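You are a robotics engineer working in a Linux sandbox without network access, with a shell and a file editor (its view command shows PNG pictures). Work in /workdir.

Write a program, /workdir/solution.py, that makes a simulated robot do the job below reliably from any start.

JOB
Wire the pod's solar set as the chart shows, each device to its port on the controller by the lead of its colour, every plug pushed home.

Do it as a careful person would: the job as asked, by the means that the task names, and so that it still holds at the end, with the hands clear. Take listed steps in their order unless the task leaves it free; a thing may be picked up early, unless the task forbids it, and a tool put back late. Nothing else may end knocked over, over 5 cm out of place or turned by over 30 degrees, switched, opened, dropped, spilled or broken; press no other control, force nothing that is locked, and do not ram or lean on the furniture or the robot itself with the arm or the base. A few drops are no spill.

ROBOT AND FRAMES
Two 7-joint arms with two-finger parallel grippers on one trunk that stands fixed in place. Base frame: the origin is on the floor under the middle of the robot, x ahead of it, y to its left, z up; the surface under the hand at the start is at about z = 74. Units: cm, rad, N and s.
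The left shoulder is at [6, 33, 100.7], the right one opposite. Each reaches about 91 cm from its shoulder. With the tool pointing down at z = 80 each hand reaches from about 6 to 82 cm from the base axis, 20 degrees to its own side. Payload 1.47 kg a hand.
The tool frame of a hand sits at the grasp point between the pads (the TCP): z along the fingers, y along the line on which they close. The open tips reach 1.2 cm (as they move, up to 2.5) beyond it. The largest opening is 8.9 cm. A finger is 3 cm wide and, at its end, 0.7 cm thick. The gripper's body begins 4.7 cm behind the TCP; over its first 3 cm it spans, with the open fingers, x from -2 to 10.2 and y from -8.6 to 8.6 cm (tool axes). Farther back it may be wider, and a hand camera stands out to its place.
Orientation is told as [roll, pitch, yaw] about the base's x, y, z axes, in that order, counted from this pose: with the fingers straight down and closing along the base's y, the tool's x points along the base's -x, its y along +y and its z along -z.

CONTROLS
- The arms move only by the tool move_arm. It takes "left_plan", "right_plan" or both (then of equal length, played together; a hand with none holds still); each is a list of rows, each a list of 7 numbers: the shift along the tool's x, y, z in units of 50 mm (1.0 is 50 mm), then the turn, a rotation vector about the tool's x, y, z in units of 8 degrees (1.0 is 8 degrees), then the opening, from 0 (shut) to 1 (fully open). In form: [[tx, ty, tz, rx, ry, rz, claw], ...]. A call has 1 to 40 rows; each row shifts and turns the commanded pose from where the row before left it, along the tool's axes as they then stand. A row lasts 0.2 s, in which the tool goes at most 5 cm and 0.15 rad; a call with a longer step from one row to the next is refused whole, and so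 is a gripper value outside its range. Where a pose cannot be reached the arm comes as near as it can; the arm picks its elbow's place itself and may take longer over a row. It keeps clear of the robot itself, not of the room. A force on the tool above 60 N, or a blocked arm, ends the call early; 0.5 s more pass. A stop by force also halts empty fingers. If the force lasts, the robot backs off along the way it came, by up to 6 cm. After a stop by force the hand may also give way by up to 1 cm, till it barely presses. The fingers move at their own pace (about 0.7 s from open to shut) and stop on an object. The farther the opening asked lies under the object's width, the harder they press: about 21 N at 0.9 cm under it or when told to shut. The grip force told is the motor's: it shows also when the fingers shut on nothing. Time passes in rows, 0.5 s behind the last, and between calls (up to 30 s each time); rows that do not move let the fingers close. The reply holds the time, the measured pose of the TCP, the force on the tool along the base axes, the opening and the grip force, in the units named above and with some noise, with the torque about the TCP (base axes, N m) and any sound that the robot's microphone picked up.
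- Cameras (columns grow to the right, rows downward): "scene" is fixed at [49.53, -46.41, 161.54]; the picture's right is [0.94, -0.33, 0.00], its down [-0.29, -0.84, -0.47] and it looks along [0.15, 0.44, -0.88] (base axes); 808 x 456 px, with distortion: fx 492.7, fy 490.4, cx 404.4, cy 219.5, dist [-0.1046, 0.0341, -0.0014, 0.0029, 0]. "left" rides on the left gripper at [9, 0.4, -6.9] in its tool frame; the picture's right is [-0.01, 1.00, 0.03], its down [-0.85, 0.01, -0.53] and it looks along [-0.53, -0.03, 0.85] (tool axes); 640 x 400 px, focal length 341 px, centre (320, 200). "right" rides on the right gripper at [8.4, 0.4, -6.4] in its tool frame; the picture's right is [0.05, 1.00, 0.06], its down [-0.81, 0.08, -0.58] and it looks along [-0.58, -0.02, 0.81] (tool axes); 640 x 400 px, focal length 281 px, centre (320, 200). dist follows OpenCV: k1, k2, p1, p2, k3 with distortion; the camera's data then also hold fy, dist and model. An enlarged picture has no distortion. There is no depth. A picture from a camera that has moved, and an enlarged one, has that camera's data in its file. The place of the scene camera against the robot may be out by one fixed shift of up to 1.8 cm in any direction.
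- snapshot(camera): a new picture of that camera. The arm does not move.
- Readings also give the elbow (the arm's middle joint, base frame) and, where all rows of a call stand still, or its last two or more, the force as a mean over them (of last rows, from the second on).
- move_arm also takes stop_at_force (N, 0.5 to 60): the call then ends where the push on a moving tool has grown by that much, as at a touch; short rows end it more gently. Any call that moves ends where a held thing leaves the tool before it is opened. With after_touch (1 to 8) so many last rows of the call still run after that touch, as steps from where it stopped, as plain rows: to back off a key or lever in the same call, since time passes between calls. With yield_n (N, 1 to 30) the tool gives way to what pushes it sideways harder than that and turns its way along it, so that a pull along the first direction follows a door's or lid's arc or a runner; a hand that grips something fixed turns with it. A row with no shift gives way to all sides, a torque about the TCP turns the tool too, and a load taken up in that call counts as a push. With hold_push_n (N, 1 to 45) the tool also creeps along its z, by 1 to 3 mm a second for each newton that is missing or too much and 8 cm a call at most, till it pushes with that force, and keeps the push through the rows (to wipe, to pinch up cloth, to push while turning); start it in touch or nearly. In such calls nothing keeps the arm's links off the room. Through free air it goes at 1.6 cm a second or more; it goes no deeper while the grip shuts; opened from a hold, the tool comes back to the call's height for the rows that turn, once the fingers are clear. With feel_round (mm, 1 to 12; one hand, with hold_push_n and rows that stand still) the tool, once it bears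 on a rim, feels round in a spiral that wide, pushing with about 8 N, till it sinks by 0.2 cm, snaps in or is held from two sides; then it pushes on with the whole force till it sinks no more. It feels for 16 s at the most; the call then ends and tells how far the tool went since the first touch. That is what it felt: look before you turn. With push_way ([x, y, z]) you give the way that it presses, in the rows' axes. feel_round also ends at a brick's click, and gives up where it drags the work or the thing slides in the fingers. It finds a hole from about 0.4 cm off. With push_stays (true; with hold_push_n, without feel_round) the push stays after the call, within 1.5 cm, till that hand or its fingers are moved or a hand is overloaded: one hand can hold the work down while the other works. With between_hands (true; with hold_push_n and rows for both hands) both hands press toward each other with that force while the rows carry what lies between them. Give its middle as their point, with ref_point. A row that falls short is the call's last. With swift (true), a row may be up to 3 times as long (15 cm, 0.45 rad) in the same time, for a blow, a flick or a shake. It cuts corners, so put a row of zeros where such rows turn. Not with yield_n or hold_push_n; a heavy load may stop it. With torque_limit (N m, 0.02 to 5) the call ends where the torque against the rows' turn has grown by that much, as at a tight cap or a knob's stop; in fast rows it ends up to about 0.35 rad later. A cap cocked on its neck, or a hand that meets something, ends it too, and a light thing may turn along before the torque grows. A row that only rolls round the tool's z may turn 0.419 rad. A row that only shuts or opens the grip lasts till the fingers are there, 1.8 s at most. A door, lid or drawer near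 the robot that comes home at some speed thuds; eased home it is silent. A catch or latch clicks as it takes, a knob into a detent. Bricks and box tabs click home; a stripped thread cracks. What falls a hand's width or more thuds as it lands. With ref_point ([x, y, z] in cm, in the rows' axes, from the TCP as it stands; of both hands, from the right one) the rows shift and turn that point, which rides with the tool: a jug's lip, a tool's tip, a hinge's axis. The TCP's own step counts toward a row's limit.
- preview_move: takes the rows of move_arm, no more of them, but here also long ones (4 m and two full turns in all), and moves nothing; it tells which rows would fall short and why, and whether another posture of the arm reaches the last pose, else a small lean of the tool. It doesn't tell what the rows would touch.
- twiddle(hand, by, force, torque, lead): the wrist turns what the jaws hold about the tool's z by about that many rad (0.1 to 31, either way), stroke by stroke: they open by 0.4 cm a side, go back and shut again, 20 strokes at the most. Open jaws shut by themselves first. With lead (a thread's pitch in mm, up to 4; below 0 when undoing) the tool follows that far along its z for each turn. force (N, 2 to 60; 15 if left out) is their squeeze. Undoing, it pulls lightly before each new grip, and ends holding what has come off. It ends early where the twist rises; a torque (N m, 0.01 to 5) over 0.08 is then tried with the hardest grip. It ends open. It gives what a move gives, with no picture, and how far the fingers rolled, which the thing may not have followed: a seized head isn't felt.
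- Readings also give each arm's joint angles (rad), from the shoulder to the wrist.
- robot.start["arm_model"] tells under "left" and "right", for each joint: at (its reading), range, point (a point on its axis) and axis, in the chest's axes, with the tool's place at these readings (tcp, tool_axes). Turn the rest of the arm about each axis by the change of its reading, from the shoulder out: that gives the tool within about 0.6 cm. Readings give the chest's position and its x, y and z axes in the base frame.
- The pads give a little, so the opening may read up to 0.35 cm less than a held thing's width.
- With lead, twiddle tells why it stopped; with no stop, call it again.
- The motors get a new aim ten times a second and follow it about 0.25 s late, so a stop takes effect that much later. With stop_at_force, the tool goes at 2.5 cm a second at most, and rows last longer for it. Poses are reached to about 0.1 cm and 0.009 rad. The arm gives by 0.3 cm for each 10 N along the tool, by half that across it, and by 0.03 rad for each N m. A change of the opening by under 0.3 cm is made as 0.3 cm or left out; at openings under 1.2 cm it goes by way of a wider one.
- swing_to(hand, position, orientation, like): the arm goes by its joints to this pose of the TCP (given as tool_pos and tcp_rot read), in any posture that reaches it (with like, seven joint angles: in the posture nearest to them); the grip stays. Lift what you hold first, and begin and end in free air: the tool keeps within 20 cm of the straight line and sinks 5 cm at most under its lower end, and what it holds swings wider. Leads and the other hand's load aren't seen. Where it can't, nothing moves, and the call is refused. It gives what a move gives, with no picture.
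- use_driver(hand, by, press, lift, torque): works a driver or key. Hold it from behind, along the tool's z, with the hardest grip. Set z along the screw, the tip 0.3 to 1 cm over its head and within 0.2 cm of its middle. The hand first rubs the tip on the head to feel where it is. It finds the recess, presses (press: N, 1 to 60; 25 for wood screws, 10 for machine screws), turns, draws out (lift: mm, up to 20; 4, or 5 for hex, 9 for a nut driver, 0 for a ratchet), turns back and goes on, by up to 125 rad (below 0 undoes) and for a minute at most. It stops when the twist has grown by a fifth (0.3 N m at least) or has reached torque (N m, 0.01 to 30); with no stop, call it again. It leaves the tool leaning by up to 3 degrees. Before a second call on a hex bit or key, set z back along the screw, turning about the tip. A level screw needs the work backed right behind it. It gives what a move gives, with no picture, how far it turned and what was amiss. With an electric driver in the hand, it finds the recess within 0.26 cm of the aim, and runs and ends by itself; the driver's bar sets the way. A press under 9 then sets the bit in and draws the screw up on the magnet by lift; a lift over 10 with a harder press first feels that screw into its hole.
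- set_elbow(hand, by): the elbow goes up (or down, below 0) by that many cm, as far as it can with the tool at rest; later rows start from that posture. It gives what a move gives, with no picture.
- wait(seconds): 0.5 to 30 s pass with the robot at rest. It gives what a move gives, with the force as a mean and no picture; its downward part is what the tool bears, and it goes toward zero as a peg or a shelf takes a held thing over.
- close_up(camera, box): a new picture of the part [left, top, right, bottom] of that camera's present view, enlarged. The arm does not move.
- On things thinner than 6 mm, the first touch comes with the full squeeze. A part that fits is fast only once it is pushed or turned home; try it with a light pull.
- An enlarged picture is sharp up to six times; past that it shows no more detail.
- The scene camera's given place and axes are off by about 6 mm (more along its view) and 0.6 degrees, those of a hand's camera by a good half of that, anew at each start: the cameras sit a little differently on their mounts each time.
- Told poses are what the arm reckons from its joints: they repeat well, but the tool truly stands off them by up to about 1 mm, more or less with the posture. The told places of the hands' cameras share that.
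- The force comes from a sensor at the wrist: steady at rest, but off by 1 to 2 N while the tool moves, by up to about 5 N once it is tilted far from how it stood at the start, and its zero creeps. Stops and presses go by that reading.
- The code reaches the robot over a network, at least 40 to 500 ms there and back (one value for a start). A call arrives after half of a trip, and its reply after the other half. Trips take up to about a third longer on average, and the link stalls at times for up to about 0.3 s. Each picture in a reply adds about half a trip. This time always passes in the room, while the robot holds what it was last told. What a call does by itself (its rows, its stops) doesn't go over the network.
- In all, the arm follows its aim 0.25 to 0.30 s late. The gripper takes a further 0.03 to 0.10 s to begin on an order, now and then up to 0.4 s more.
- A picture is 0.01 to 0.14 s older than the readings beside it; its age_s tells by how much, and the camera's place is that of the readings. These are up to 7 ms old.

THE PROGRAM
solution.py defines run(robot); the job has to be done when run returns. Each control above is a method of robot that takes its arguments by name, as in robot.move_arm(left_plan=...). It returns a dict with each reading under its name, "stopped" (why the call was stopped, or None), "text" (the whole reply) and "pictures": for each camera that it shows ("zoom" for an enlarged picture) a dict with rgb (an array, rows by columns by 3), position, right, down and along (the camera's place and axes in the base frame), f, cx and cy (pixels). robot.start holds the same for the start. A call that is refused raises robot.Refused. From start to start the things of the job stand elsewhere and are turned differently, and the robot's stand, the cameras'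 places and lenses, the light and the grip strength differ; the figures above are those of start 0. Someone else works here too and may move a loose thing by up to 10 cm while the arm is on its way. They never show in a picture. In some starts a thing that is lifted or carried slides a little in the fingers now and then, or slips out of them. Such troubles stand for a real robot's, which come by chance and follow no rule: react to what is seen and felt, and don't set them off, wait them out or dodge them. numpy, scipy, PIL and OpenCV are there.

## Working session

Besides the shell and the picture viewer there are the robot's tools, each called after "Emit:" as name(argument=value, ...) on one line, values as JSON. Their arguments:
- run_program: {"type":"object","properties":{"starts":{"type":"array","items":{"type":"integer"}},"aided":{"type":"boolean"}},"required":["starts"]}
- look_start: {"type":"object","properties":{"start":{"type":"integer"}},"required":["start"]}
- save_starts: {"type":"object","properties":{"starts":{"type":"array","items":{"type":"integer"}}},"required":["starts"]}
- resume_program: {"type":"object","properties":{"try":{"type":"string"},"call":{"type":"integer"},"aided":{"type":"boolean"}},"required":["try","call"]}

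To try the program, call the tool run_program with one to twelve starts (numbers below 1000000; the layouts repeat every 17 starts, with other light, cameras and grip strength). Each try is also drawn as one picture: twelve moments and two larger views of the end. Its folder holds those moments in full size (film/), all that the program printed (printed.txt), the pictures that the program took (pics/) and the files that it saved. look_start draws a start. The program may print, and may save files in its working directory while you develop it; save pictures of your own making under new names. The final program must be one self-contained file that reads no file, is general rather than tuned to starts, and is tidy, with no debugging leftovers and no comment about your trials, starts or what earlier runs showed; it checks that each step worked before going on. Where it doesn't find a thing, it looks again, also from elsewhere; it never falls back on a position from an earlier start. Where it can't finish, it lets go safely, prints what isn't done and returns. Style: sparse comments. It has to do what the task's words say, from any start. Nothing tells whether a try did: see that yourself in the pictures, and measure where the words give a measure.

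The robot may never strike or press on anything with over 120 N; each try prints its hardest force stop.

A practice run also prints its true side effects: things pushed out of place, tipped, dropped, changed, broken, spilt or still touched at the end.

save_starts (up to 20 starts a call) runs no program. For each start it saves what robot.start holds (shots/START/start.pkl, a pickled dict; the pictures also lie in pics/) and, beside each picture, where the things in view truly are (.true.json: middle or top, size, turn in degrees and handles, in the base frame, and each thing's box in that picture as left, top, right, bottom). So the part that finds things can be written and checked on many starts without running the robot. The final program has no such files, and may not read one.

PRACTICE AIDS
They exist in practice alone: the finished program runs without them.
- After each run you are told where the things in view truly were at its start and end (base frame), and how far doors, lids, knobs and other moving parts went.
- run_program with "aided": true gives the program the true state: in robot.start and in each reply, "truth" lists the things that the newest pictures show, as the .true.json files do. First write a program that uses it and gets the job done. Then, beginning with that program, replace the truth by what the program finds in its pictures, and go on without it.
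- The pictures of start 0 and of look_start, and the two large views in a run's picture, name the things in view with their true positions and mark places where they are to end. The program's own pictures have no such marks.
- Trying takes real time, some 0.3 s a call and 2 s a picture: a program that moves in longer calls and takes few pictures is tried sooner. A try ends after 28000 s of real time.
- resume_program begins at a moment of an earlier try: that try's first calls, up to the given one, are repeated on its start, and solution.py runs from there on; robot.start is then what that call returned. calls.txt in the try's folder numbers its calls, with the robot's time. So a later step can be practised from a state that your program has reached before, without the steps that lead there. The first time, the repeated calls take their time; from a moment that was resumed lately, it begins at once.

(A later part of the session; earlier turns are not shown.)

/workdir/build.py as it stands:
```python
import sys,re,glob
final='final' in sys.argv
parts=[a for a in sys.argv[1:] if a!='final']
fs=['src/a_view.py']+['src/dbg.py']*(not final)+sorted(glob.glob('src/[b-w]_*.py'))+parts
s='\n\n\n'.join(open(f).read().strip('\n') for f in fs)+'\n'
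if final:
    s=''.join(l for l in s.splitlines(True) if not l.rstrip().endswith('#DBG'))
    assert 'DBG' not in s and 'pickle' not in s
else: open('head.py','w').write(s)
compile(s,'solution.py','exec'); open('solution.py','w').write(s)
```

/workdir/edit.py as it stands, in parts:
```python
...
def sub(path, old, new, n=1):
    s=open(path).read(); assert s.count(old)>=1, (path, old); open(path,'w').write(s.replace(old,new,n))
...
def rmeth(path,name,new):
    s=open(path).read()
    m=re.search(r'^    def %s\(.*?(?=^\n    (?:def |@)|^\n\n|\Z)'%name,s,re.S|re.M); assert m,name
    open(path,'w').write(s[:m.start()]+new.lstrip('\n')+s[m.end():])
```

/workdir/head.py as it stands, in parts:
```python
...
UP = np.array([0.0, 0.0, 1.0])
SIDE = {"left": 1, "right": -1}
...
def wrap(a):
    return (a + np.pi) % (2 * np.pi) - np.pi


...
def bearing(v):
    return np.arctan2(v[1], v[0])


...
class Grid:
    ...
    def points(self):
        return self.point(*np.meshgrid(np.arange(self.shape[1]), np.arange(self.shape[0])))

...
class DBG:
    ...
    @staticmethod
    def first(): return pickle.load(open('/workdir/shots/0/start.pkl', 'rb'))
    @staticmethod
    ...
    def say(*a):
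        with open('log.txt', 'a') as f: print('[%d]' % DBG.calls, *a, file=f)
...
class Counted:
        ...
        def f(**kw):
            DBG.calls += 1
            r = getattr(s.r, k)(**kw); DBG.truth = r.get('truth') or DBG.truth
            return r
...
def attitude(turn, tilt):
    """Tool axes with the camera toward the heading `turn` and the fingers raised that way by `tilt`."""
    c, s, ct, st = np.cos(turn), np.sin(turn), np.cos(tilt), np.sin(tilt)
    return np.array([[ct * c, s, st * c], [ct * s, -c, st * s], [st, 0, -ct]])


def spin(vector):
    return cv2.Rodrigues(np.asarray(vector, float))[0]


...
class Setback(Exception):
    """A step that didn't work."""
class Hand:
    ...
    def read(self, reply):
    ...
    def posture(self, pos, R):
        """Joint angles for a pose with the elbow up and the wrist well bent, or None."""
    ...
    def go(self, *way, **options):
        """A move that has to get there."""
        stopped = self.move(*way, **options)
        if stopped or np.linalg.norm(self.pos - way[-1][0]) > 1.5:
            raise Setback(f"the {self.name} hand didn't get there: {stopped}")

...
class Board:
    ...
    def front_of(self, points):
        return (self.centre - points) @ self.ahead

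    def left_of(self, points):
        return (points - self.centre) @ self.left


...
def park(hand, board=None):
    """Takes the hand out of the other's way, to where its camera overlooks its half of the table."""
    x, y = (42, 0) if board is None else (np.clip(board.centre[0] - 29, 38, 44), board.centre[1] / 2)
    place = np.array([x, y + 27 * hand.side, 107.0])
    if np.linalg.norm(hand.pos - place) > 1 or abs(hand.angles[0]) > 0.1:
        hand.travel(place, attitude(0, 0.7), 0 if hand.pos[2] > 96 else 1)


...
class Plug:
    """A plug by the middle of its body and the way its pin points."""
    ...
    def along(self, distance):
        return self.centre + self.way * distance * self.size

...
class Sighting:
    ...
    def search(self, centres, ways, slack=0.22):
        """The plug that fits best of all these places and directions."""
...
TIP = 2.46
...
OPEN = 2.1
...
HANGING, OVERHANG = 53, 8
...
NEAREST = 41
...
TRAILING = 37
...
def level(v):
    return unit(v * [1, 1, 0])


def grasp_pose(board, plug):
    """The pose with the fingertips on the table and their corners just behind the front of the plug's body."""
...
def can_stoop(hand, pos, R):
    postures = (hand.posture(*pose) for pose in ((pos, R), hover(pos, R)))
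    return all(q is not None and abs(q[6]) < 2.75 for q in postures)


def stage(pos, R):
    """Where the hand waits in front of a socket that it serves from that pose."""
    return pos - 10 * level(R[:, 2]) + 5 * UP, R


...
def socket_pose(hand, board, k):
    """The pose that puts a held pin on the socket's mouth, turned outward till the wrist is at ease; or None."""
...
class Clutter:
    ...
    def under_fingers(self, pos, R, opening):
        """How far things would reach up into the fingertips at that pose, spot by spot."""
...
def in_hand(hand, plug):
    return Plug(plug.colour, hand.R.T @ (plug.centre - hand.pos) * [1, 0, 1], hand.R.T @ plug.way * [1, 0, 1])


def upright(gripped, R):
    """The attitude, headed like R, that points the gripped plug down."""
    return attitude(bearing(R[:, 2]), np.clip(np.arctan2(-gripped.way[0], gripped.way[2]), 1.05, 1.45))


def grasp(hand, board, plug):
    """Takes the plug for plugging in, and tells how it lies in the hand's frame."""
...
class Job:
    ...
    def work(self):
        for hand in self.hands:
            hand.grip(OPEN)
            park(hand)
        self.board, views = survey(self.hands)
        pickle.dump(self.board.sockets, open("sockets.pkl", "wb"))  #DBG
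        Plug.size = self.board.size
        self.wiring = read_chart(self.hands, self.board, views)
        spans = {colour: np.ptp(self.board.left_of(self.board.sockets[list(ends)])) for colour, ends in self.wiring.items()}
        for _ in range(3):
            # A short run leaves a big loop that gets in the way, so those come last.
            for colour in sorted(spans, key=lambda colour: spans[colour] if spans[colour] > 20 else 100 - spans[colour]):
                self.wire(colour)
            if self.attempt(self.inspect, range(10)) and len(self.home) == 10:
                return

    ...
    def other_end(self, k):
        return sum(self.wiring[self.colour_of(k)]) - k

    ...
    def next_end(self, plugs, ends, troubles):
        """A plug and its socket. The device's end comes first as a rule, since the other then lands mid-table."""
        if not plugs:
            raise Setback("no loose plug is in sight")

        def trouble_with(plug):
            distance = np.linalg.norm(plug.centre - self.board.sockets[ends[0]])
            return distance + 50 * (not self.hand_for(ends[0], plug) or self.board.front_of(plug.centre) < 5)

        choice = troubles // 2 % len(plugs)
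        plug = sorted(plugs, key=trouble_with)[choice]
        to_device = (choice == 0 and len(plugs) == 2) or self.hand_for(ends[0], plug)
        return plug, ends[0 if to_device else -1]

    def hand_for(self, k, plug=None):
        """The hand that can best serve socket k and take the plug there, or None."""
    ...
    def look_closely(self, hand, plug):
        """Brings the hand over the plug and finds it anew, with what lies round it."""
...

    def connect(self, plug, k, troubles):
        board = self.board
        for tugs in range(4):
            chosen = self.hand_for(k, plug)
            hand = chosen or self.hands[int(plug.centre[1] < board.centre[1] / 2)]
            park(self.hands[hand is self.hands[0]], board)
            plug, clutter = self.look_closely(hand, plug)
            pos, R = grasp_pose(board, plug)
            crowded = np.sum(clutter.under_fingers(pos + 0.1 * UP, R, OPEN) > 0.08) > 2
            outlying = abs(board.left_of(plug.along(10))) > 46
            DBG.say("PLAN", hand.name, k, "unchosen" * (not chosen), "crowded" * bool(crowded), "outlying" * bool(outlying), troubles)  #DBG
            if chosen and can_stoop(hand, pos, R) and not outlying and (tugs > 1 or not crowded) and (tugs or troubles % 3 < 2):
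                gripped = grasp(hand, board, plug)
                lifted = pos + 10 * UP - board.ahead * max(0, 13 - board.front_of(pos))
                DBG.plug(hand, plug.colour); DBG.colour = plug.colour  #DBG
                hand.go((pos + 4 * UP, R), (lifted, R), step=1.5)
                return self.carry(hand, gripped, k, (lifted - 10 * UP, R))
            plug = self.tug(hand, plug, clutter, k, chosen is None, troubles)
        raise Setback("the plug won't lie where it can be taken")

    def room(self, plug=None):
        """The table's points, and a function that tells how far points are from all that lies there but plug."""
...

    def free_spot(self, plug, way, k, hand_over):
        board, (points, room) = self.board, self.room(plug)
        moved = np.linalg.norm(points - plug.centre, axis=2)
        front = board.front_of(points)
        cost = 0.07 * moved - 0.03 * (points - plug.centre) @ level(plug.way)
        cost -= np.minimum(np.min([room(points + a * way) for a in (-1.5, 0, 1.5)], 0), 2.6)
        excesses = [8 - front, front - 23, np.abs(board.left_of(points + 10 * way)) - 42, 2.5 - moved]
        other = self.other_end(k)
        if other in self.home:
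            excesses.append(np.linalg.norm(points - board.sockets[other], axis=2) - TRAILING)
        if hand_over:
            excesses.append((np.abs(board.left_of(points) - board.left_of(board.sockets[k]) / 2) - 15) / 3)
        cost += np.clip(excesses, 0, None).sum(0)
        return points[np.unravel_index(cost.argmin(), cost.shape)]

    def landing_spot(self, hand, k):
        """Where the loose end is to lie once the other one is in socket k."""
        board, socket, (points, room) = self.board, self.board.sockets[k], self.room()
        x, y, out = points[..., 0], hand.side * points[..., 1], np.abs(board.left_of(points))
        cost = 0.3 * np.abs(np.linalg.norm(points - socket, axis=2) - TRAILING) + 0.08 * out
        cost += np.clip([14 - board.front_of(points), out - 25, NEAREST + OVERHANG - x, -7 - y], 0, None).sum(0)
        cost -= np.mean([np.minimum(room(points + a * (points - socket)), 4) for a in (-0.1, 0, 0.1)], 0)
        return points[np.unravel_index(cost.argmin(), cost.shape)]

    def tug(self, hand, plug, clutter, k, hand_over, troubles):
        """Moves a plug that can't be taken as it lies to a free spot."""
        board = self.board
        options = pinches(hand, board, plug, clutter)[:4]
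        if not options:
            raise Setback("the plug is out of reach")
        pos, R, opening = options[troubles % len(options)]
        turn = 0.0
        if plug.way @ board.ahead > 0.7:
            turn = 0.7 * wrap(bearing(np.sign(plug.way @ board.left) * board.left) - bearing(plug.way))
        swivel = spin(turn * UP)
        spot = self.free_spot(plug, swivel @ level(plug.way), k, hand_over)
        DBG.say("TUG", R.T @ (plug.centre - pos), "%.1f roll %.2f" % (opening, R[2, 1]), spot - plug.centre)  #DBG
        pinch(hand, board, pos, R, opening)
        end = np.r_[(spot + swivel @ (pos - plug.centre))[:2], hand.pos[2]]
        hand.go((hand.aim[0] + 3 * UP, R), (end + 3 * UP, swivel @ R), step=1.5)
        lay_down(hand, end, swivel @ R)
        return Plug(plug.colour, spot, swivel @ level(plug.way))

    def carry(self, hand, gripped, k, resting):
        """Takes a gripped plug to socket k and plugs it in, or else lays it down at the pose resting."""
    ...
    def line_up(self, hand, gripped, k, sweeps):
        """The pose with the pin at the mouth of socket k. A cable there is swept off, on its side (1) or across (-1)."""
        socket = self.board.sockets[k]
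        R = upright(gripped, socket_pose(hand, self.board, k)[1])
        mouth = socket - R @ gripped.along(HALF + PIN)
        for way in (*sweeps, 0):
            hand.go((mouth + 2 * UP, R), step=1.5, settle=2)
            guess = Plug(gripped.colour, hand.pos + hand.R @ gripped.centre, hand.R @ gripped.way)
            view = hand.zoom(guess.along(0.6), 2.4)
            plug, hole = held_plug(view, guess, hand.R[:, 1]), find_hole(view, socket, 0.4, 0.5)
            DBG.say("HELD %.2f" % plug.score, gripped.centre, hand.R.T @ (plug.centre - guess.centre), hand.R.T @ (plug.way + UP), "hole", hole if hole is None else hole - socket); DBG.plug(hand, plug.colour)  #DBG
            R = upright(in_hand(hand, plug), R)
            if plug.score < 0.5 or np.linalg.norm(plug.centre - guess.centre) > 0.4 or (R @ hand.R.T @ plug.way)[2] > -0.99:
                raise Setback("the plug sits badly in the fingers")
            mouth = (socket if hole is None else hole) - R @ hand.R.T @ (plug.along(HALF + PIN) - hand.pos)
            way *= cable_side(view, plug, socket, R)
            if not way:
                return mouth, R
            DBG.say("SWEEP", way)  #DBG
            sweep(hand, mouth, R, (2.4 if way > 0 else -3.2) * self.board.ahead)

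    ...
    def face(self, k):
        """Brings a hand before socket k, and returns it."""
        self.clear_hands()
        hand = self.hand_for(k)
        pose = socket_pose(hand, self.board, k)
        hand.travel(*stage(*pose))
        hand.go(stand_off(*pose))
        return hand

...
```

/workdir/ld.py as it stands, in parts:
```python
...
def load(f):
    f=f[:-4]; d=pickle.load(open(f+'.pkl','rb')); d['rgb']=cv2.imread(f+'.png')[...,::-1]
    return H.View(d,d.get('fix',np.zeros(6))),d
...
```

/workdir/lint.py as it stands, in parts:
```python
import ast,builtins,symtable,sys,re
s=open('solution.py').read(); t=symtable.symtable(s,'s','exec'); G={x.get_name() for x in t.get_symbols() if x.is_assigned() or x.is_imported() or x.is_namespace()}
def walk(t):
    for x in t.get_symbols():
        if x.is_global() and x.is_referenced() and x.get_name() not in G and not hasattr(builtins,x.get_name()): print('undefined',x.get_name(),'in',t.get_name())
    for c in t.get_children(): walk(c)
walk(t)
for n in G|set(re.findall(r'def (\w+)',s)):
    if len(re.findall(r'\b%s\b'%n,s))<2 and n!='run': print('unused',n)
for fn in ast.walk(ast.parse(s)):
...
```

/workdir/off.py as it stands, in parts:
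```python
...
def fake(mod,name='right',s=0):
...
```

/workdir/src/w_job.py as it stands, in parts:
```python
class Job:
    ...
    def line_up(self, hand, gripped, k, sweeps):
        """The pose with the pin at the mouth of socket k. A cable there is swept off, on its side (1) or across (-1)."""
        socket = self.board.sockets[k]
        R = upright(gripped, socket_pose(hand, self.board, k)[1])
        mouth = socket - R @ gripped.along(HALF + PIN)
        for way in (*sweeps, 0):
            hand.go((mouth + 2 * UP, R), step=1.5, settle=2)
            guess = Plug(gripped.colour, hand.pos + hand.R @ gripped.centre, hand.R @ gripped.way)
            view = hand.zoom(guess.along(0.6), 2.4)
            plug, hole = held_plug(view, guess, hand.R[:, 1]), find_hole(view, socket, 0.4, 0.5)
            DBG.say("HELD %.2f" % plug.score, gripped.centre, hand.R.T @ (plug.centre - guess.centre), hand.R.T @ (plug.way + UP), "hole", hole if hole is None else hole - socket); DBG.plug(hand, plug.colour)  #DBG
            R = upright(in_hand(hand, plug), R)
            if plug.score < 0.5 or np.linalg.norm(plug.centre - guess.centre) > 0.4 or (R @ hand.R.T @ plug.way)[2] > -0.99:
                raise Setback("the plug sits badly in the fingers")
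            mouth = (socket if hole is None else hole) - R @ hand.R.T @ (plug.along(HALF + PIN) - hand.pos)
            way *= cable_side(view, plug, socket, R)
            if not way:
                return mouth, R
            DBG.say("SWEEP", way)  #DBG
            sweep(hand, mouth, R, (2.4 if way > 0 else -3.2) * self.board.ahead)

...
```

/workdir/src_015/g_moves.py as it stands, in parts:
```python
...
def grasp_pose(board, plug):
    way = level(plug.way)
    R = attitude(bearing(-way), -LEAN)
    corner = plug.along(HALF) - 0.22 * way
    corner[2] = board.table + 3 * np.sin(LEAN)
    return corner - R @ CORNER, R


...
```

```bash
cd /workdir && cat > /tmp/e5.py <<'E'
import sys; sys.path.insert(0,'/workdir')
from edit import *
W,G,C='src/w_job.py','src/g_moves.py','src/c_hand.py'
sub(W,'if plug.score < 0.5 or np.linalg.norm(plug.centre - guess.centre)','if plug.score < 0.6 or np.linalg.norm(plug.centre - guess.centre)')
sub(W,'(choice == 0 and len(plugs) == 2)','(not troubles and len(plugs) == 2)')
sub(W,'''        choice = troubles // 2 % len(plugs)
        plug = sorted(plugs, key=trouble_with)[choice]
''','''        plug = sorted(plugs, key=trouble_with)[troubles // 2 % len(plugs)]
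''')
sub(G,'''def stage(pos, R):''','''def beyond_reach(hand, points):
    """How far points on the table lie outside the area where the hand takes plugs with ease."""
    return np.maximum(np.linalg.norm((points - hand.shoulder)[..., :2], axis=-1) - 59, -hand.side * points[..., 1] - 7)


def stage(pos, R):''')
rmeth(W,'hand_for','''    def hands_for(self, k, plug=None):
        """The hands that can serve socket k and take the plug there, the better one first."""
        costs = {}
        for hand in self.hands:
            pose, socket = socket_pose(hand, self.board, k), self.board.sockets[k]
            across = -hand.side * (np.array([(plug.centre if plug else socket)[1], socket[1]]) - self.board.centre[1] / 2)
            if pose and across.max() < 16 and (not plug or can_stoop(hand, *grasp_pose(self.board, plug))):
                costs[hand] = across.sum() + 60 * abs(bearing(pose[1][:, 2]) - self.board.turn)
        if not costs and not plug:
            raise Setback("a socket is out of reach")
        return sorted(costs, key=costs.get)
''')
sub(W,'self.hand_for(ends[0], plug)','self.hands_for(ends[0], plug)',2)
sub(W,'hand = self.hand_for(k)\n','hand = self.hands_for(k)[0]\n')
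rmeth(W,'connect','''    def connect(self, plug, k, troubles):
        board = self.board
        for tugs in range(4):
            hand = next(iter(self.hands_for(k, plug)), self.hands[int(plug.centre[1] < 0)])
            park(self.hands[hand is self.hands[0]], board)
            plug, clutter = self.look_closely(hand, plug)
            able, (pos, R) = self.hands_for(k, plug), grasp_pose(board, plug)
            crowded = np.sum(clutter.under_fingers(pos + 0.1 * UP, R, OPEN) > 0.08) > 2
            outlying = abs(board.left_of(plug.along(10))) > 46
            DBG.say("PLAN", hand.name, k, "unchosen" * (hand not in able), "crowded" * bool(crowded), "outlying" * bool(outlying), troubles)  #DBG
            if hand in able and not outlying and (tugs > 1 or not crowded) and (tugs or troubles % 3 < 2):
                gripped = grasp(hand, board, plug)
                lifted = pos + 10 * UP - board.ahead * max(0, 13 - board.front_of(pos))
                DBG.plug(hand, plug.colour); DBG.colour = plug.colour  #DBG
                hand.go((pos + 4 * UP, R), (lifted, R), step=1.5)
                return self.carry(hand, gripped, k, (lifted - 10 * UP, R))
            if hand in able or not able:
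                plug = self.tug(hand, plug, clutter, k, troubles)
        raise Setback("the plug won't lie where it can be taken")
''')
rmeth(W,'free_spot','''    def free_spot(self, hand, plug, way, k):
        """Where the hand can lay the plug, pointing that way, for it to be taken to socket k."""
        board, (points, room), servers = self.board, self.room(plug), self.hands_for(k)
        moved, front = np.linalg.norm(points - plug.centre, axis=2), board.front_of(points)
        cost = 0.07 * moved - 0.03 * (points - plug.centre) @ level(plug.way)
        cost -= np.minimum(np.min([room(points + a * way) for a in (-1.5, 0, 1.5)], 0), 2.6)
        excesses = [8 - front, front - 24, np.abs(board.left_of(points + 10 * way)) - 42, 2.5 - moved, beyond_reach(hand, points)]
        if self.other_end(k) in self.home:
            excesses.append(np.linalg.norm(points - board.sockets[self.other_end(k)], axis=2) - TRAILING)
        if hand not in servers:
            excesses.append(beyond_reach(servers[0], points) + 5)
        cost += np.clip(excesses, 0, None).sum(0)
        return points[np.unravel_index(cost.argmin(), cost.shape)]
''')
rmeth(W,'landing_spot','''    def landing_spot(self, hand, k):
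        """Where the loose end is to lie once the other one is in socket k."""
        board, socket, (points, room) = self.board, self.board.sockets[k], self.room()
        out, next_hand = np.abs(board.left_of(points)), self.hands_for(self.other_end(k))[0]
        cost = 0.3 * np.abs(np.linalg.norm(points - socket, axis=2) - TRAILING) + 0.08 * out
        cost -= np.mean([np.minimum(room(points + a * (points - socket)), 4) for a in (-0.1, 0, 0.1)], 0)
        cost += np.clip([14 - board.front_of(points), out - 25, NEAREST + OVERHANG - points[..., 0],
                         beyond_reach(hand, points), beyond_reach(next_hand, points)], 0, None).sum(0)
        return points[np.unravel_index(cost.argmin(), cost.shape)]
''')
sub(W,'def tug(self, hand, plug, clutter, k, hand_over, troubles):','def tug(self, hand, plug, clutter, k, troubles):')
sub(W,'''        turn = 0.0
        if plug.way @ board.ahead > 0.7:
            turn = 0.7 * wrap(bearing(np.sign(plug.way @ board.left) * board.left) - bearing(plug.way))
        swivel = spin(turn * UP)
        spot = self.free_spot(plug, swivel @ level(plug.way), k, hand_over)
''','''        way = level(plug.way)
        if way @ board.ahead > 0.45:
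            # The wrist can't turn to a plug that points away from the shoulder.
            way = np.sign(np.cross(plug.centre - hand.shoulder, way)[2]) * board.left
        swivel, spot = spin((bearing(way) - bearing(plug.way)) * UP), self.free_spot(hand, plug, way, k)
''')
sub(W,'return Plug(plug.colour, spot, swivel @ level(plug.way))','return Plug(plug.colour, spot, way)')
E
python3 /tmp/e5.py && python3 build.py && python3 lint.py && cat > t_room.py <<'E'
import head,sys,pickle,cv2,glob,re,numpy as np,ld,off
from head import *
from multiprocessing import Pool
H={n:off.fake(head,n) for n in SIDE}
vec=lambda s:np.array([float(v) for v in s.split()])
def one(d):
    T=[]
    J=Job.__new__(Job); J.board=b=Board(pickle.load(open(d+'sockets.pkl','rb'))); Plug.size=J.board.size; J.hands=list(H.values())
    J.wiring={'red':(6,0),'yellow':(5,1),'blue':(8,2),'green':(9,3),'purple':(7,4)}; J.home=set()
    L=open(d+'log.txt').read().split('\n'); txt=[d[5:-1]+' '+' '.join(''.join(h.name[0] for h in J.hands_for(k)) for k in range(10))]
    for i,l in enumerate(L):
        if 'DONE' in l: J.home.add(int(l.split()[-1]))
        if ' TUG ' in l:
            call=int(l[1:l.index(']')])
            J.overviews=[ld.load(f)[0] for f in [f for f in sorted(glob.glob(d+'*looseplugs.png')) if int(f.split('/')[-1][1:5])<call][-2:]]
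            c=next(x for x in L[i::-1] if 'CLOSE' in x); p=next(x for x in L[i::-1] if 'PLAN' in x).split()
            m=re.search(r'CLOSE (\w+) \[(.*?)\] \[(.*?)\]',c); plug=Plug(m[1],vec(m[2]),vec(m[3])); k=int(p[3]); hand=H[p[2]]
            way=level(plug.way)
            if way@b.ahead>0.45: way=np.sign(np.cross(plug.centre-hand.shoulder,way)[2])*b.left
            spot=J.free_spot(hand,plug,way,k); turn=np.degrees(wrap(bearing(way)-bearing(plug.way)))
            ok=J.hands_for(k,Plug('red',spot,way)); q=[hand.posture(x+2*UP,attitude(bearing(-w),0)) for x,w in ((plug.centre,plug.way),(spot,way))]
            if not ok or abs(turn)>1 or 'unchosen' in p or np.linalg.norm(spot-plug.centre)>12 or q[1] is None:
                txt.append('   %d %s %d %s -> %s turn %.0f %s q6 %s'%(call,p[2],k,plug.centre[:2],spot[:2],turn,[h.name for h in ok],[x if x is None else float(x[6].round(1)) for x in q]))
    return '\n'.join(txt)
with Pool(4) as P: print(*P.map(one,sorted(glob.glob('runs/019_*/')+glob.glob('runs/020_*/'))),sep='\n')
E
python3 t_room.py
```

```text
unused time
unused __getattr__
unused os
unused atexit
1373 lines, longest 214
019_start119 lr lr lr rl rl l l r r r
   147 left 5 [58.57 11.52] -> [62.04 16.49] turn 50 ['left'] q6 [-2.0, -1.2]
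   160 left 5 [58.17 14.52] -> [54.98 16.03] turn 32 ['left'] q6 [-1.7, -1.2]
   184 left 5 [57.78 17.07] -> [56.19 21.96] turn 28 ['left'] q6 [-1.7, -1.3]
   279 right 5 [ 50.12 -19.22] -> [44.81 -1.99] turn 0 ['left'] q6 [-0.2, 0.2]
019_start120 lr lr lr rl rl l l rl r r
019_start121 lr lr rl rl rl l l r r r
019_start122 lr lr rl rl rl l l r r r
   148 left 5 [54.88  8.64] -> [57.29  9.32] turn 44 ['left'] q6 [-1.8, -1.0]
019_start123 lr lr lr rl rl l l r r r
019_start125 lr rl rl rl rl l lr r r r
   65 left 8 [55.28 14.55] -> [42.95 -1.74] turn 0 ['right'] q6 [-1.1, -0.7]
   352 left 6 [62.71 17.14] -> [58.48 21.82] turn 31 ['left'] q6 [-1.8, -1.3]
019_start128 lr lr lr rl rl l l r r r
019_start129 lr lr lr rl rl l l r r r
019_start130 lr lr rl rl rl l l r r r
019_start131 lr lr rl rl rl l l r r r
   196 left 1 [59.05 -2.63] -> [50.91  9.9 ] turn 0 ['left', 'right'] q6 [1.3, 1.2]
019_start132 lr rl rl rl rl l lr r r r
   55 right 8 [ 65.28 -51.78] -> [ 56.91 -40.61] turn 0 ['right'] q6 [-1.7, -1.6]
   159 left 5 [68.55  7.25] -> [58.17 23.15] turn 0 ['left'] q6 [-1.4, -1.6]
   175 left 5 [68.57  7.19] -> [57.92 23.16] turn 0 ['left'] q6 [-1.5, -1.7]
019_start134 lr rl rl rl rl l lr r r r
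020_start136 lr lr lr rl rl l l r r r
   424 left 7 [60.04 24.1 ] -> [47.17  1.78] turn 34 ['right'] q6 [-2.0, -0.9]
   437 left 7 [61.81  6.89] -> [50.36 -2.24] turn 63 ['right'] q6 [-2.2, -0.9]
   453 right 7 [61.74  4.33] -> [55.48 -0.88] turn -120 ['right'] q6 [None, -0.8]
   467 right 7 [61.71  6.68] -> [53.45  2.04] turn 50 ['right'] q6 [None, 2.4]
   486 left 7 [62.01  9.13] -> [49.9 -1.7] turn 40 ['right'] q6 [-1.8, -0.9]
   499 left 7 [61.67  3.64] -> [51.26 -3.56] turn 64 ['right'] q6 [-2.2, -0.9]
   515 right 7 [61.43  0.69] -> [56.59 -2.73] turn -119 ['right'] q6 [None, -0.8]
   528 right 7 [61.16 -2.31] -> [57.47 -4.3 ] turn -121 ['right'] q6 [None, -0.9]
   602 left 7 [56.47 23.19] -> [47.17  1.78] turn 0 ['right'] q6 [-1.2, -0.7]
   618 right 7 [53.57  8.55] -> [49.78  6.34] turn 0 [] q6 [2.9, None]
   633 left 7 [54.08 11.08] -> [47.17  1.78] turn 0 ['right'] q6 [-1.5, -1.3]
   644 left 7 [54.08  8.26] -> [47.17  1.78] turn 27 ['right'] q6 [-1.5, -0.9]
   662 left 7 [53.71  7.71] -> [47.17  1.78] turn 27 ['right'] q6 [-1.5, -0.9]
   673 left 7 [55.76  8.81] -> [47.17  1.78] turn 35 ['right'] q6 [-1.7, -0.9]
   688 left 7 [54.66 10.14] -> [47.17  1.78] turn 27 ['right'] q6 [-1.6, -0.9]
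   699 left 7 [56.4   7.95] -> [47.62  1.24] turn 39 ['right'] q6 [-1.8, -0.9]
   710 left 7 [58.13  9.19] -> [48.08  0.7 ] turn 46 ['right'] q6 [-1.9, -0.9]
   725 left 7 [57.22 10.74] -> [47.17  1.78] turn 38 ['right'] q6 [-1.8, -0.9]
   736 left 7 [58.79  9.18] -> [48.54  0.16] turn 49 ['right'] q6 [-2.0, -0.9]
020_start139 lr lr rl rl rl l l r r r
   146 left 5 [54.78  8.68] -> [56.84 10.31] turn 44 ['left'] q6 [-1.8, -1.0]
020_start140 lr lr lr rl rl l l r r r
020_start141 lr lr lr rl rl l l rl r r
020_start142 lr rl rl rl rl l lr r r r
   65 left 8 [55.47 13.77] -> [43.13 -2.05] turn 0 ['right'] q6 [-1.1, -0.7]
   352 left 6 [62.83 17.39] -> [58.65 21.52] turn 31 ['left'] q6 [-1.8, -1.3]
020_start143 lr lr rl rl rl l l r r r
020_start144 lr lr lr rl rl l l r r r
020_start145 lr lr lr rl rl l l r r r
020_start149 lr rl rl rl rl l lr r r r
   54 right 8 [ 65.2  -51.86] -> [ 56.42 -40.66] turn 0 ['right'] q6 [-1.7, -1.6]
020_start150 lr lr lr rl rl l l rl r r
020_start151 lr rl rl rl rl l lr r r r
020_start152 lr lr lr rl rl l l r r r
   334 right 9 [46.97  2.02] -> [44.01  6.76] turn -106 ['right'] q6 [-2.6, -0.7]
   493 left 6 [58.03 42.48] -> [45.99 34.3 ] turn 0 ['left'] q6 [-2.0, -2.0]
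```

```bash
cd /workdir && cat > /tmp/e6.py <<'E'
import sys; sys.path.insert(0,'/workdir')
from edit import *
W='src/w_job.py'
sub(W,'''        way = level(plug.way)
        if way @ board.ahead > 0.45:
            # The wrist can't turn to a plug that points away from the shoulder.
            way = np.sign(np.cross(plug.centre - hand.shoulder, way)[2]) * board.left
        swivel, spot = spin((bearing(way) - bearing(plug.way)) * UP), self.free_spot(hand, plug, way, k)
''','''        swivel = np.eye(3)
        if plug.way[0] > 0.35:
            # The wrist can't turn to a plug that points away from the shoulder.
            sideways = np.sign(np.cross(plug.centre - hand.shoulder, plug.way)[2]) * np.pi / 2
            swivel = spin(np.clip(sideways - bearing(plug.way), -1.2, 1.2) * UP)
        way = swivel @ level(plug.way)
        spot = self.free_spot(hand, plug, way, k)
''')
E
python3 /tmp/e6.py && python3 build.py && python3 lint.py; grep -E "^\[(67[2-5]|5[3-7])\].* t " runs/020_start136/log.txt | sed 's/ q .*//' | cut -c1-120; K="HELD|CONTACT|DONE|SETBACK|ANEW|left the|PLAN|CLOSE" ./sm 020_start141 0 900 | grep -B4 -A6 "left the" | cut -c1-120
```

```text
unused time
unused os
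unused __getattr__
unused atexit
1375 lines, longest 214
[53]  R [ 53.45 -32.69  76.8 ] [ 76.6 -10. ] F [0.2 0.3 0. ] w 2.08 0.0 t 77.3
[54]  R [ 53.45 -32.69  76.8 ] [ 76.6 -10. ] F [ 0.6  0.2 -0.1] w 1.29 21.6 t 78.8
[55]  R [ 53.17 -32.71  86.71] [76.1 -9.9] F [ 0.2 -0.2 -1.1] w 1.29 21.8 t 81.0
[56]  R [ 53.22 -29.96 127.08] [-0.1 46. ] F [ 0.5  0.3 -0.6] w 1.29 21.7 t 86.0
[57]  R [ 44.56   6.34 127.02] [-0.1 45.8] F [ 0.6  0.4 -0.7] w 1.29 21.9 t 90.8
[672] swing L [54.94  5.22 87.57] [-121.6  -10. ] F [0.1 0.6 1.2] w 2.41 0.0 t 1106.0
[674]  L [55.07  8.09 78.21] [-129.9   -0.2] F [0.  0.2 0.8] w 1.88 0.1 t 1108.8
[675]  L [55.38  7.84 77.81] [-130.    -0.4] F [0.3 0.6 1.3] w 1.88 0.1 t 1111.3
[392] DONE red 0
[403] CLOSE purple [46.43 -0.51 74.3 ] [-0.38 -0.92 -0.01] 0.95 front 18.4
[403] PLAN right 7 0
[414] HELD 0.75 [-0.51 0. 2.27] [0.23 0.07 0.26] [-0.01 0.04 -0.08] hole [-0.03 -0.02 0. ]
[416] > stopped in row 5 (right hand): the held thing left the tool; the commanded pose is now the measured one
[416] SETBACK the right hand didn't get there: stopped in row 5 (right hand): the held thing left the tool; the commande
[450] CLOSE purple [50.95 6.72 74.53] [-0.83 0.52 -0.22] 0.98 front 14.0
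[450] PLAN right 7 1
[461] HELD 0.80 [-0.58 -0. 1.73] [-0.04 0.01 -0.05] [0. -0. 0.] hole [-0.04 -0.01 0. ]
[463] CONTACT [0. -0.03 -0.27] [1.6 -1.7 1.8]
[482] DONE purple 7
[492] CLOSE purple [52.3 3.34 74.4 ] [-0.97 0.21 0.1 ] 0.98 front 12.6
```

```bash
cd /workdir; ./seg 020_start141 404 425 | cut -c1-130; grep -n "left the" runs/019_start132/log.txt | cut -c1-60; K="HELD|DONE|SETBACK|ANEW|left the|PLAN|CLOSE|TUG" ./sm 019_start132 150 230 | cut -c1-110
```

```text
[404]  R [46.73  0.27 77.97] [67.3 -9.5] F [ 0.5  0.3 -0.1] w 2.0 0.1
[405]  R [46.76  0.3  76.46] [67.3 -9.4] F [ 0.6  0.4 -0.1] w 2.0 0.1
[405]      > stopped in row 17 (right hand): the force on the tool changed by as much as was asked; the commanded pose now lies on
[405] TOUCH [0.03 0.1  0.09]
[406]  R [46.76  0.3  76.45] [67.3 -9.4] F [ 0.6  0.3 -0.2] w 1.32 28.0
[407]  R [46.67  0.14 86.37] [67.9 -9.1] F [ 0.5  0.3 -0.5] w 1.32 28.2
[407] LAND [50.99  6.91 74.37]
[408]  R [ 46.77  -0.01 126.64] [-0.  45.5] F [ 0.6  0.3 -0.8] w 1.27 27.6
[409]  R [ 43.07   6.7  126.73] [ 0.1 45.4] F [ 0.6  0.  -0.7] w 1.27 28.1
[410]  R [ 49.36  -0.89 102.68] [ 0.  45.5] F [ 0.4  0.4 -0.3] w 1.27 28.0
[411] swing R [51.09 -5.34 94.17] [-13.4  61.7] F [ 0.6  0.3 -0.5] w 1.27 27.8
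[412] swing R [52.89 -9.87 85.56] [-0.9 80. ] F [ 0.6 -0.1 -0.6] w 1.27 27.6
[413]  R [ 62.7 -10.1  82.7] [-0.9 80. ] F [ 0.4  0.1 -0.5] w 1.25 27.7
[414] HELD 0.75 [-0.51  0.    2.27] [0.23 0.07 0.26] [-0.01  0.04 -0.08] hole [-0.03 -0.02  0.  ]
[415]  R [62.44 -9.94 80.79] [-1.  83.2] F [ 0.2  0.2 -0.6] w 1.25 28.0
[416]  R [62.36 -9.87 80.2 ] [-0.9 83.2] F [ 0.4  0.2 -0.6] w 0.0 22.9
[416]      > stopped in row 5 (right hand): the held thing left the tool; the commanded pose is now the measured one
[416] SETBACK the right hand didn't get there: stopped in row 5 (right hand): the held thing left the tool; the commanded pose is 
[418]  R [62.36 -9.87 80.23] [-1.  83.2] F [ 0.4  0.2 -0.4] w 2.08 0.0
[419]  R [49.67 -9.61 87.18] [-0.9 83.2] F [ 0.5  0.3 -0.6] w 2.08 0.1
[420] swing R [ 43.88 -16.44  97.05] [-28.9  55. ] F [ 0.5  0.1 -0.4] w 2.08 0.2
[421] swing R [ 37.97 -23.29 107.  ] [ 0.2 40.1] F [ 0.7  0.3 -0.6] w 2.08 0.0
[424] HINT purple [51.08  7.06 74.37] 0.84 0.98
[425] swing L [ 45.17  15.71 103.71] [-0.1 31.7] F [ 1.3  0.4 -0.9] w 2.27 0.0
178:[163]      > stopped in row 3 (left hand): the held thin
[159] CLOSE yellow [68.55 7.25 75.07] [0.34 0.94 0.02] 0.99 front 4.4
[159] PLAN left 5 crowded 0
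[159] TUG [-0. -0.01 2.08] 1.9 roll -0.14 [-10.1 16.64 -0.08]
[163] > stopped in row 3 (left hand): the held thing left the tool; the commanded pose is now the measured one
[163] SETBACK the fingers closed on nothing
[175] CLOSE yellow [68.57 7.19 75.08] [0.38 0.93 0.02] 0.98 front 4.4
[175] PLAN left 5 crowded 1
[175] TUG [-3. -0. 2.07] 1.3 roll 0.00 [-9.6 6.41 -0.09]
[186] CLOSE yellow [59.06 13.96 75.03] [0.18 0.98 0.02] 1.00 front 14.2
[186] PLAN left 5 1
[199] HELD 0.89 [-0.46 0. 2.21] [0.02 -0. 0.02] [0. 0.01 0.02] hole [-0.02 -0. 0. ]
[221] DONE yellow 5
```

```bash
cd /workdir && python3 - <<'E'
import glob,re,numpy as np
vec=lambda s:np.array([float(v) for v in s.split()])
for f in sorted(glob.glob('runs/01[69]_*/log.txt')+glob.glob('runs/020_*/log.txt')):
    L=open(f).read().split('\n')
    for i,l in enumerate(L):
        if 'HELD' in l:
            v=re.findall(r'\[(.*?)\]',l); g,s=vec(v[1]),vec(v[2])
            if np.linalg.norm(s[[0,2]])>0.18 or (g+s)[2]>2.4:
                j=next(j for j in range(i+1,len(L)) if re.search('HELD|STAND|SETBACK',L[j]))
                print(f[5:-8],v[0],g,s,'z %.2f'%(g+s)[2],'->',L[j][:50])
E
```

```text
016_start103 92 [-0.43  0.    2.26] [-0.18  0.01 -0.17] z 2.09 -> [102] STAND 2 1.00 gap 0.01 [-0.02  0.01 -1.  ]
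016_start107 94 [-0.45 -0.    2.3 ] [-0.23  0.04 -0.25] z 2.05 -> [97] HELD 0.91 [-0.45 -0.    2.3 ] [-0.22  0.01 -0
016_start107 97 [-0.45 -0.    2.3 ] [-0.22  0.01 -0.24] z 2.06 -> [108] STAND 2 1.00 gap 0.09 [ 0.02 -0.   -1.  ]
016_start112 287 [-0.35  0.    2.34] [-0.16  0.01 -0.15] z 2.19 -> [299] STAND 6 0.93 gap 0.07 [ 0.01 -0.   -1.  ]
016_start118 325 [-0.32  0.    2.26] [-0.14  0.03 -0.14] z 2.12 -> [336] STAND 0 1.00 gap 0.08 [ 0.01  0.   -1.  ]
019_start121 66 [-0.52  0.    2.29] [0.12 0.01 0.12] z 2.41 -> [76] STAND 8 0.97 gap 0.13 [-0.    0.01 -1.  ]
019_start122 505 [-0.32 -0.    2.43] [-0.03 -0.01 -0.03] z 2.40 -> [515] STAND 6 0.98 gap 0.11 [ 0.01  0.   -1.  ]
019_start123 335 [-0.47  0.    1.96] [-0.13  0.13 -0.13] z 1.83 -> [346] STAND 3 1.00 gap 0.14 [-0.  0. -1.]
019_start131 66 [-0.51 -0.    2.26] [0.16 0.02 0.17] z 2.43 -> [76] STAND 8 0.95 gap 0.09 [-0.02  0.01 -1.  ]
020_start140 258 [-0.31 -0.    2.36] [-0.15  0.05 -0.15] z 2.21 -> [270] STAND 9 0.98 gap 0.09 [-0.01  0.01 -1.  ]
020_start141 414 [-0.51  0.    2.27] [0.23 0.07 0.26] z 2.53 -> [416] SETBACK the right hand didn't get there: sto
020_start149 272 [-0.45 -0.    2.28] [ 0.13 -0.02  0.14] z 2.42 -> [283] STAND 9 0.96 gap 0.07 [-0.01  0.02 -1.  ]
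020_start150 331 [-0.35 -0.    2.41] [-0.    0.12 -0.01] z 2.40 -> [341] STAND 6 0.93 gap 0.02 [-0.01  0.   -1.  ]
020_start150 372 [-0.34 -0.    2.45] [-0.05  0.15 -0.05] z 2.40 -> [382] STAND 0 0.98 gap 0.13 [ 0.02  0.   -1.  ]
020_start151 305 [-0.5  -0.    2.36] [-0.16  0.05 -0.16] z 2.20 -> [315] STAND 6 0.95 gap 0.08 [ 0.03 -0.   -1.  ]
```

```bash
cd /workdir && cat > /tmp/e7.py <<'E'
import sys; sys.path.insert(0,'/workdir')
from edit import *
W='src/w_job.py'
sub(W,'''            R = upright(in_hand(hand, plug), R)
            if plug.score < 0.6 or np.linalg.norm(plug.centre - guess.centre) > 0.4 or (R @ hand.R.T @ plug.way)[2] > -0.99:
''','''            seen = in_hand(hand, plug)
            R, slide = upright(seen, R), np.linalg.norm(plug.centre - guess.centre)
            if plug.score < 0.6 or slide > 0.4 or seen.centre[2] > TIP + 0.04 or (R @ seen.way)[2] > -0.99:
''')
E
python3 /tmp/e7.py && python3 build.py && python3 lint.py && rm -rf src_021 && cp -r src src_021
```

```text
unused atexit
unused time
unused os
unused __getattr__
1376 lines, longest 214
```

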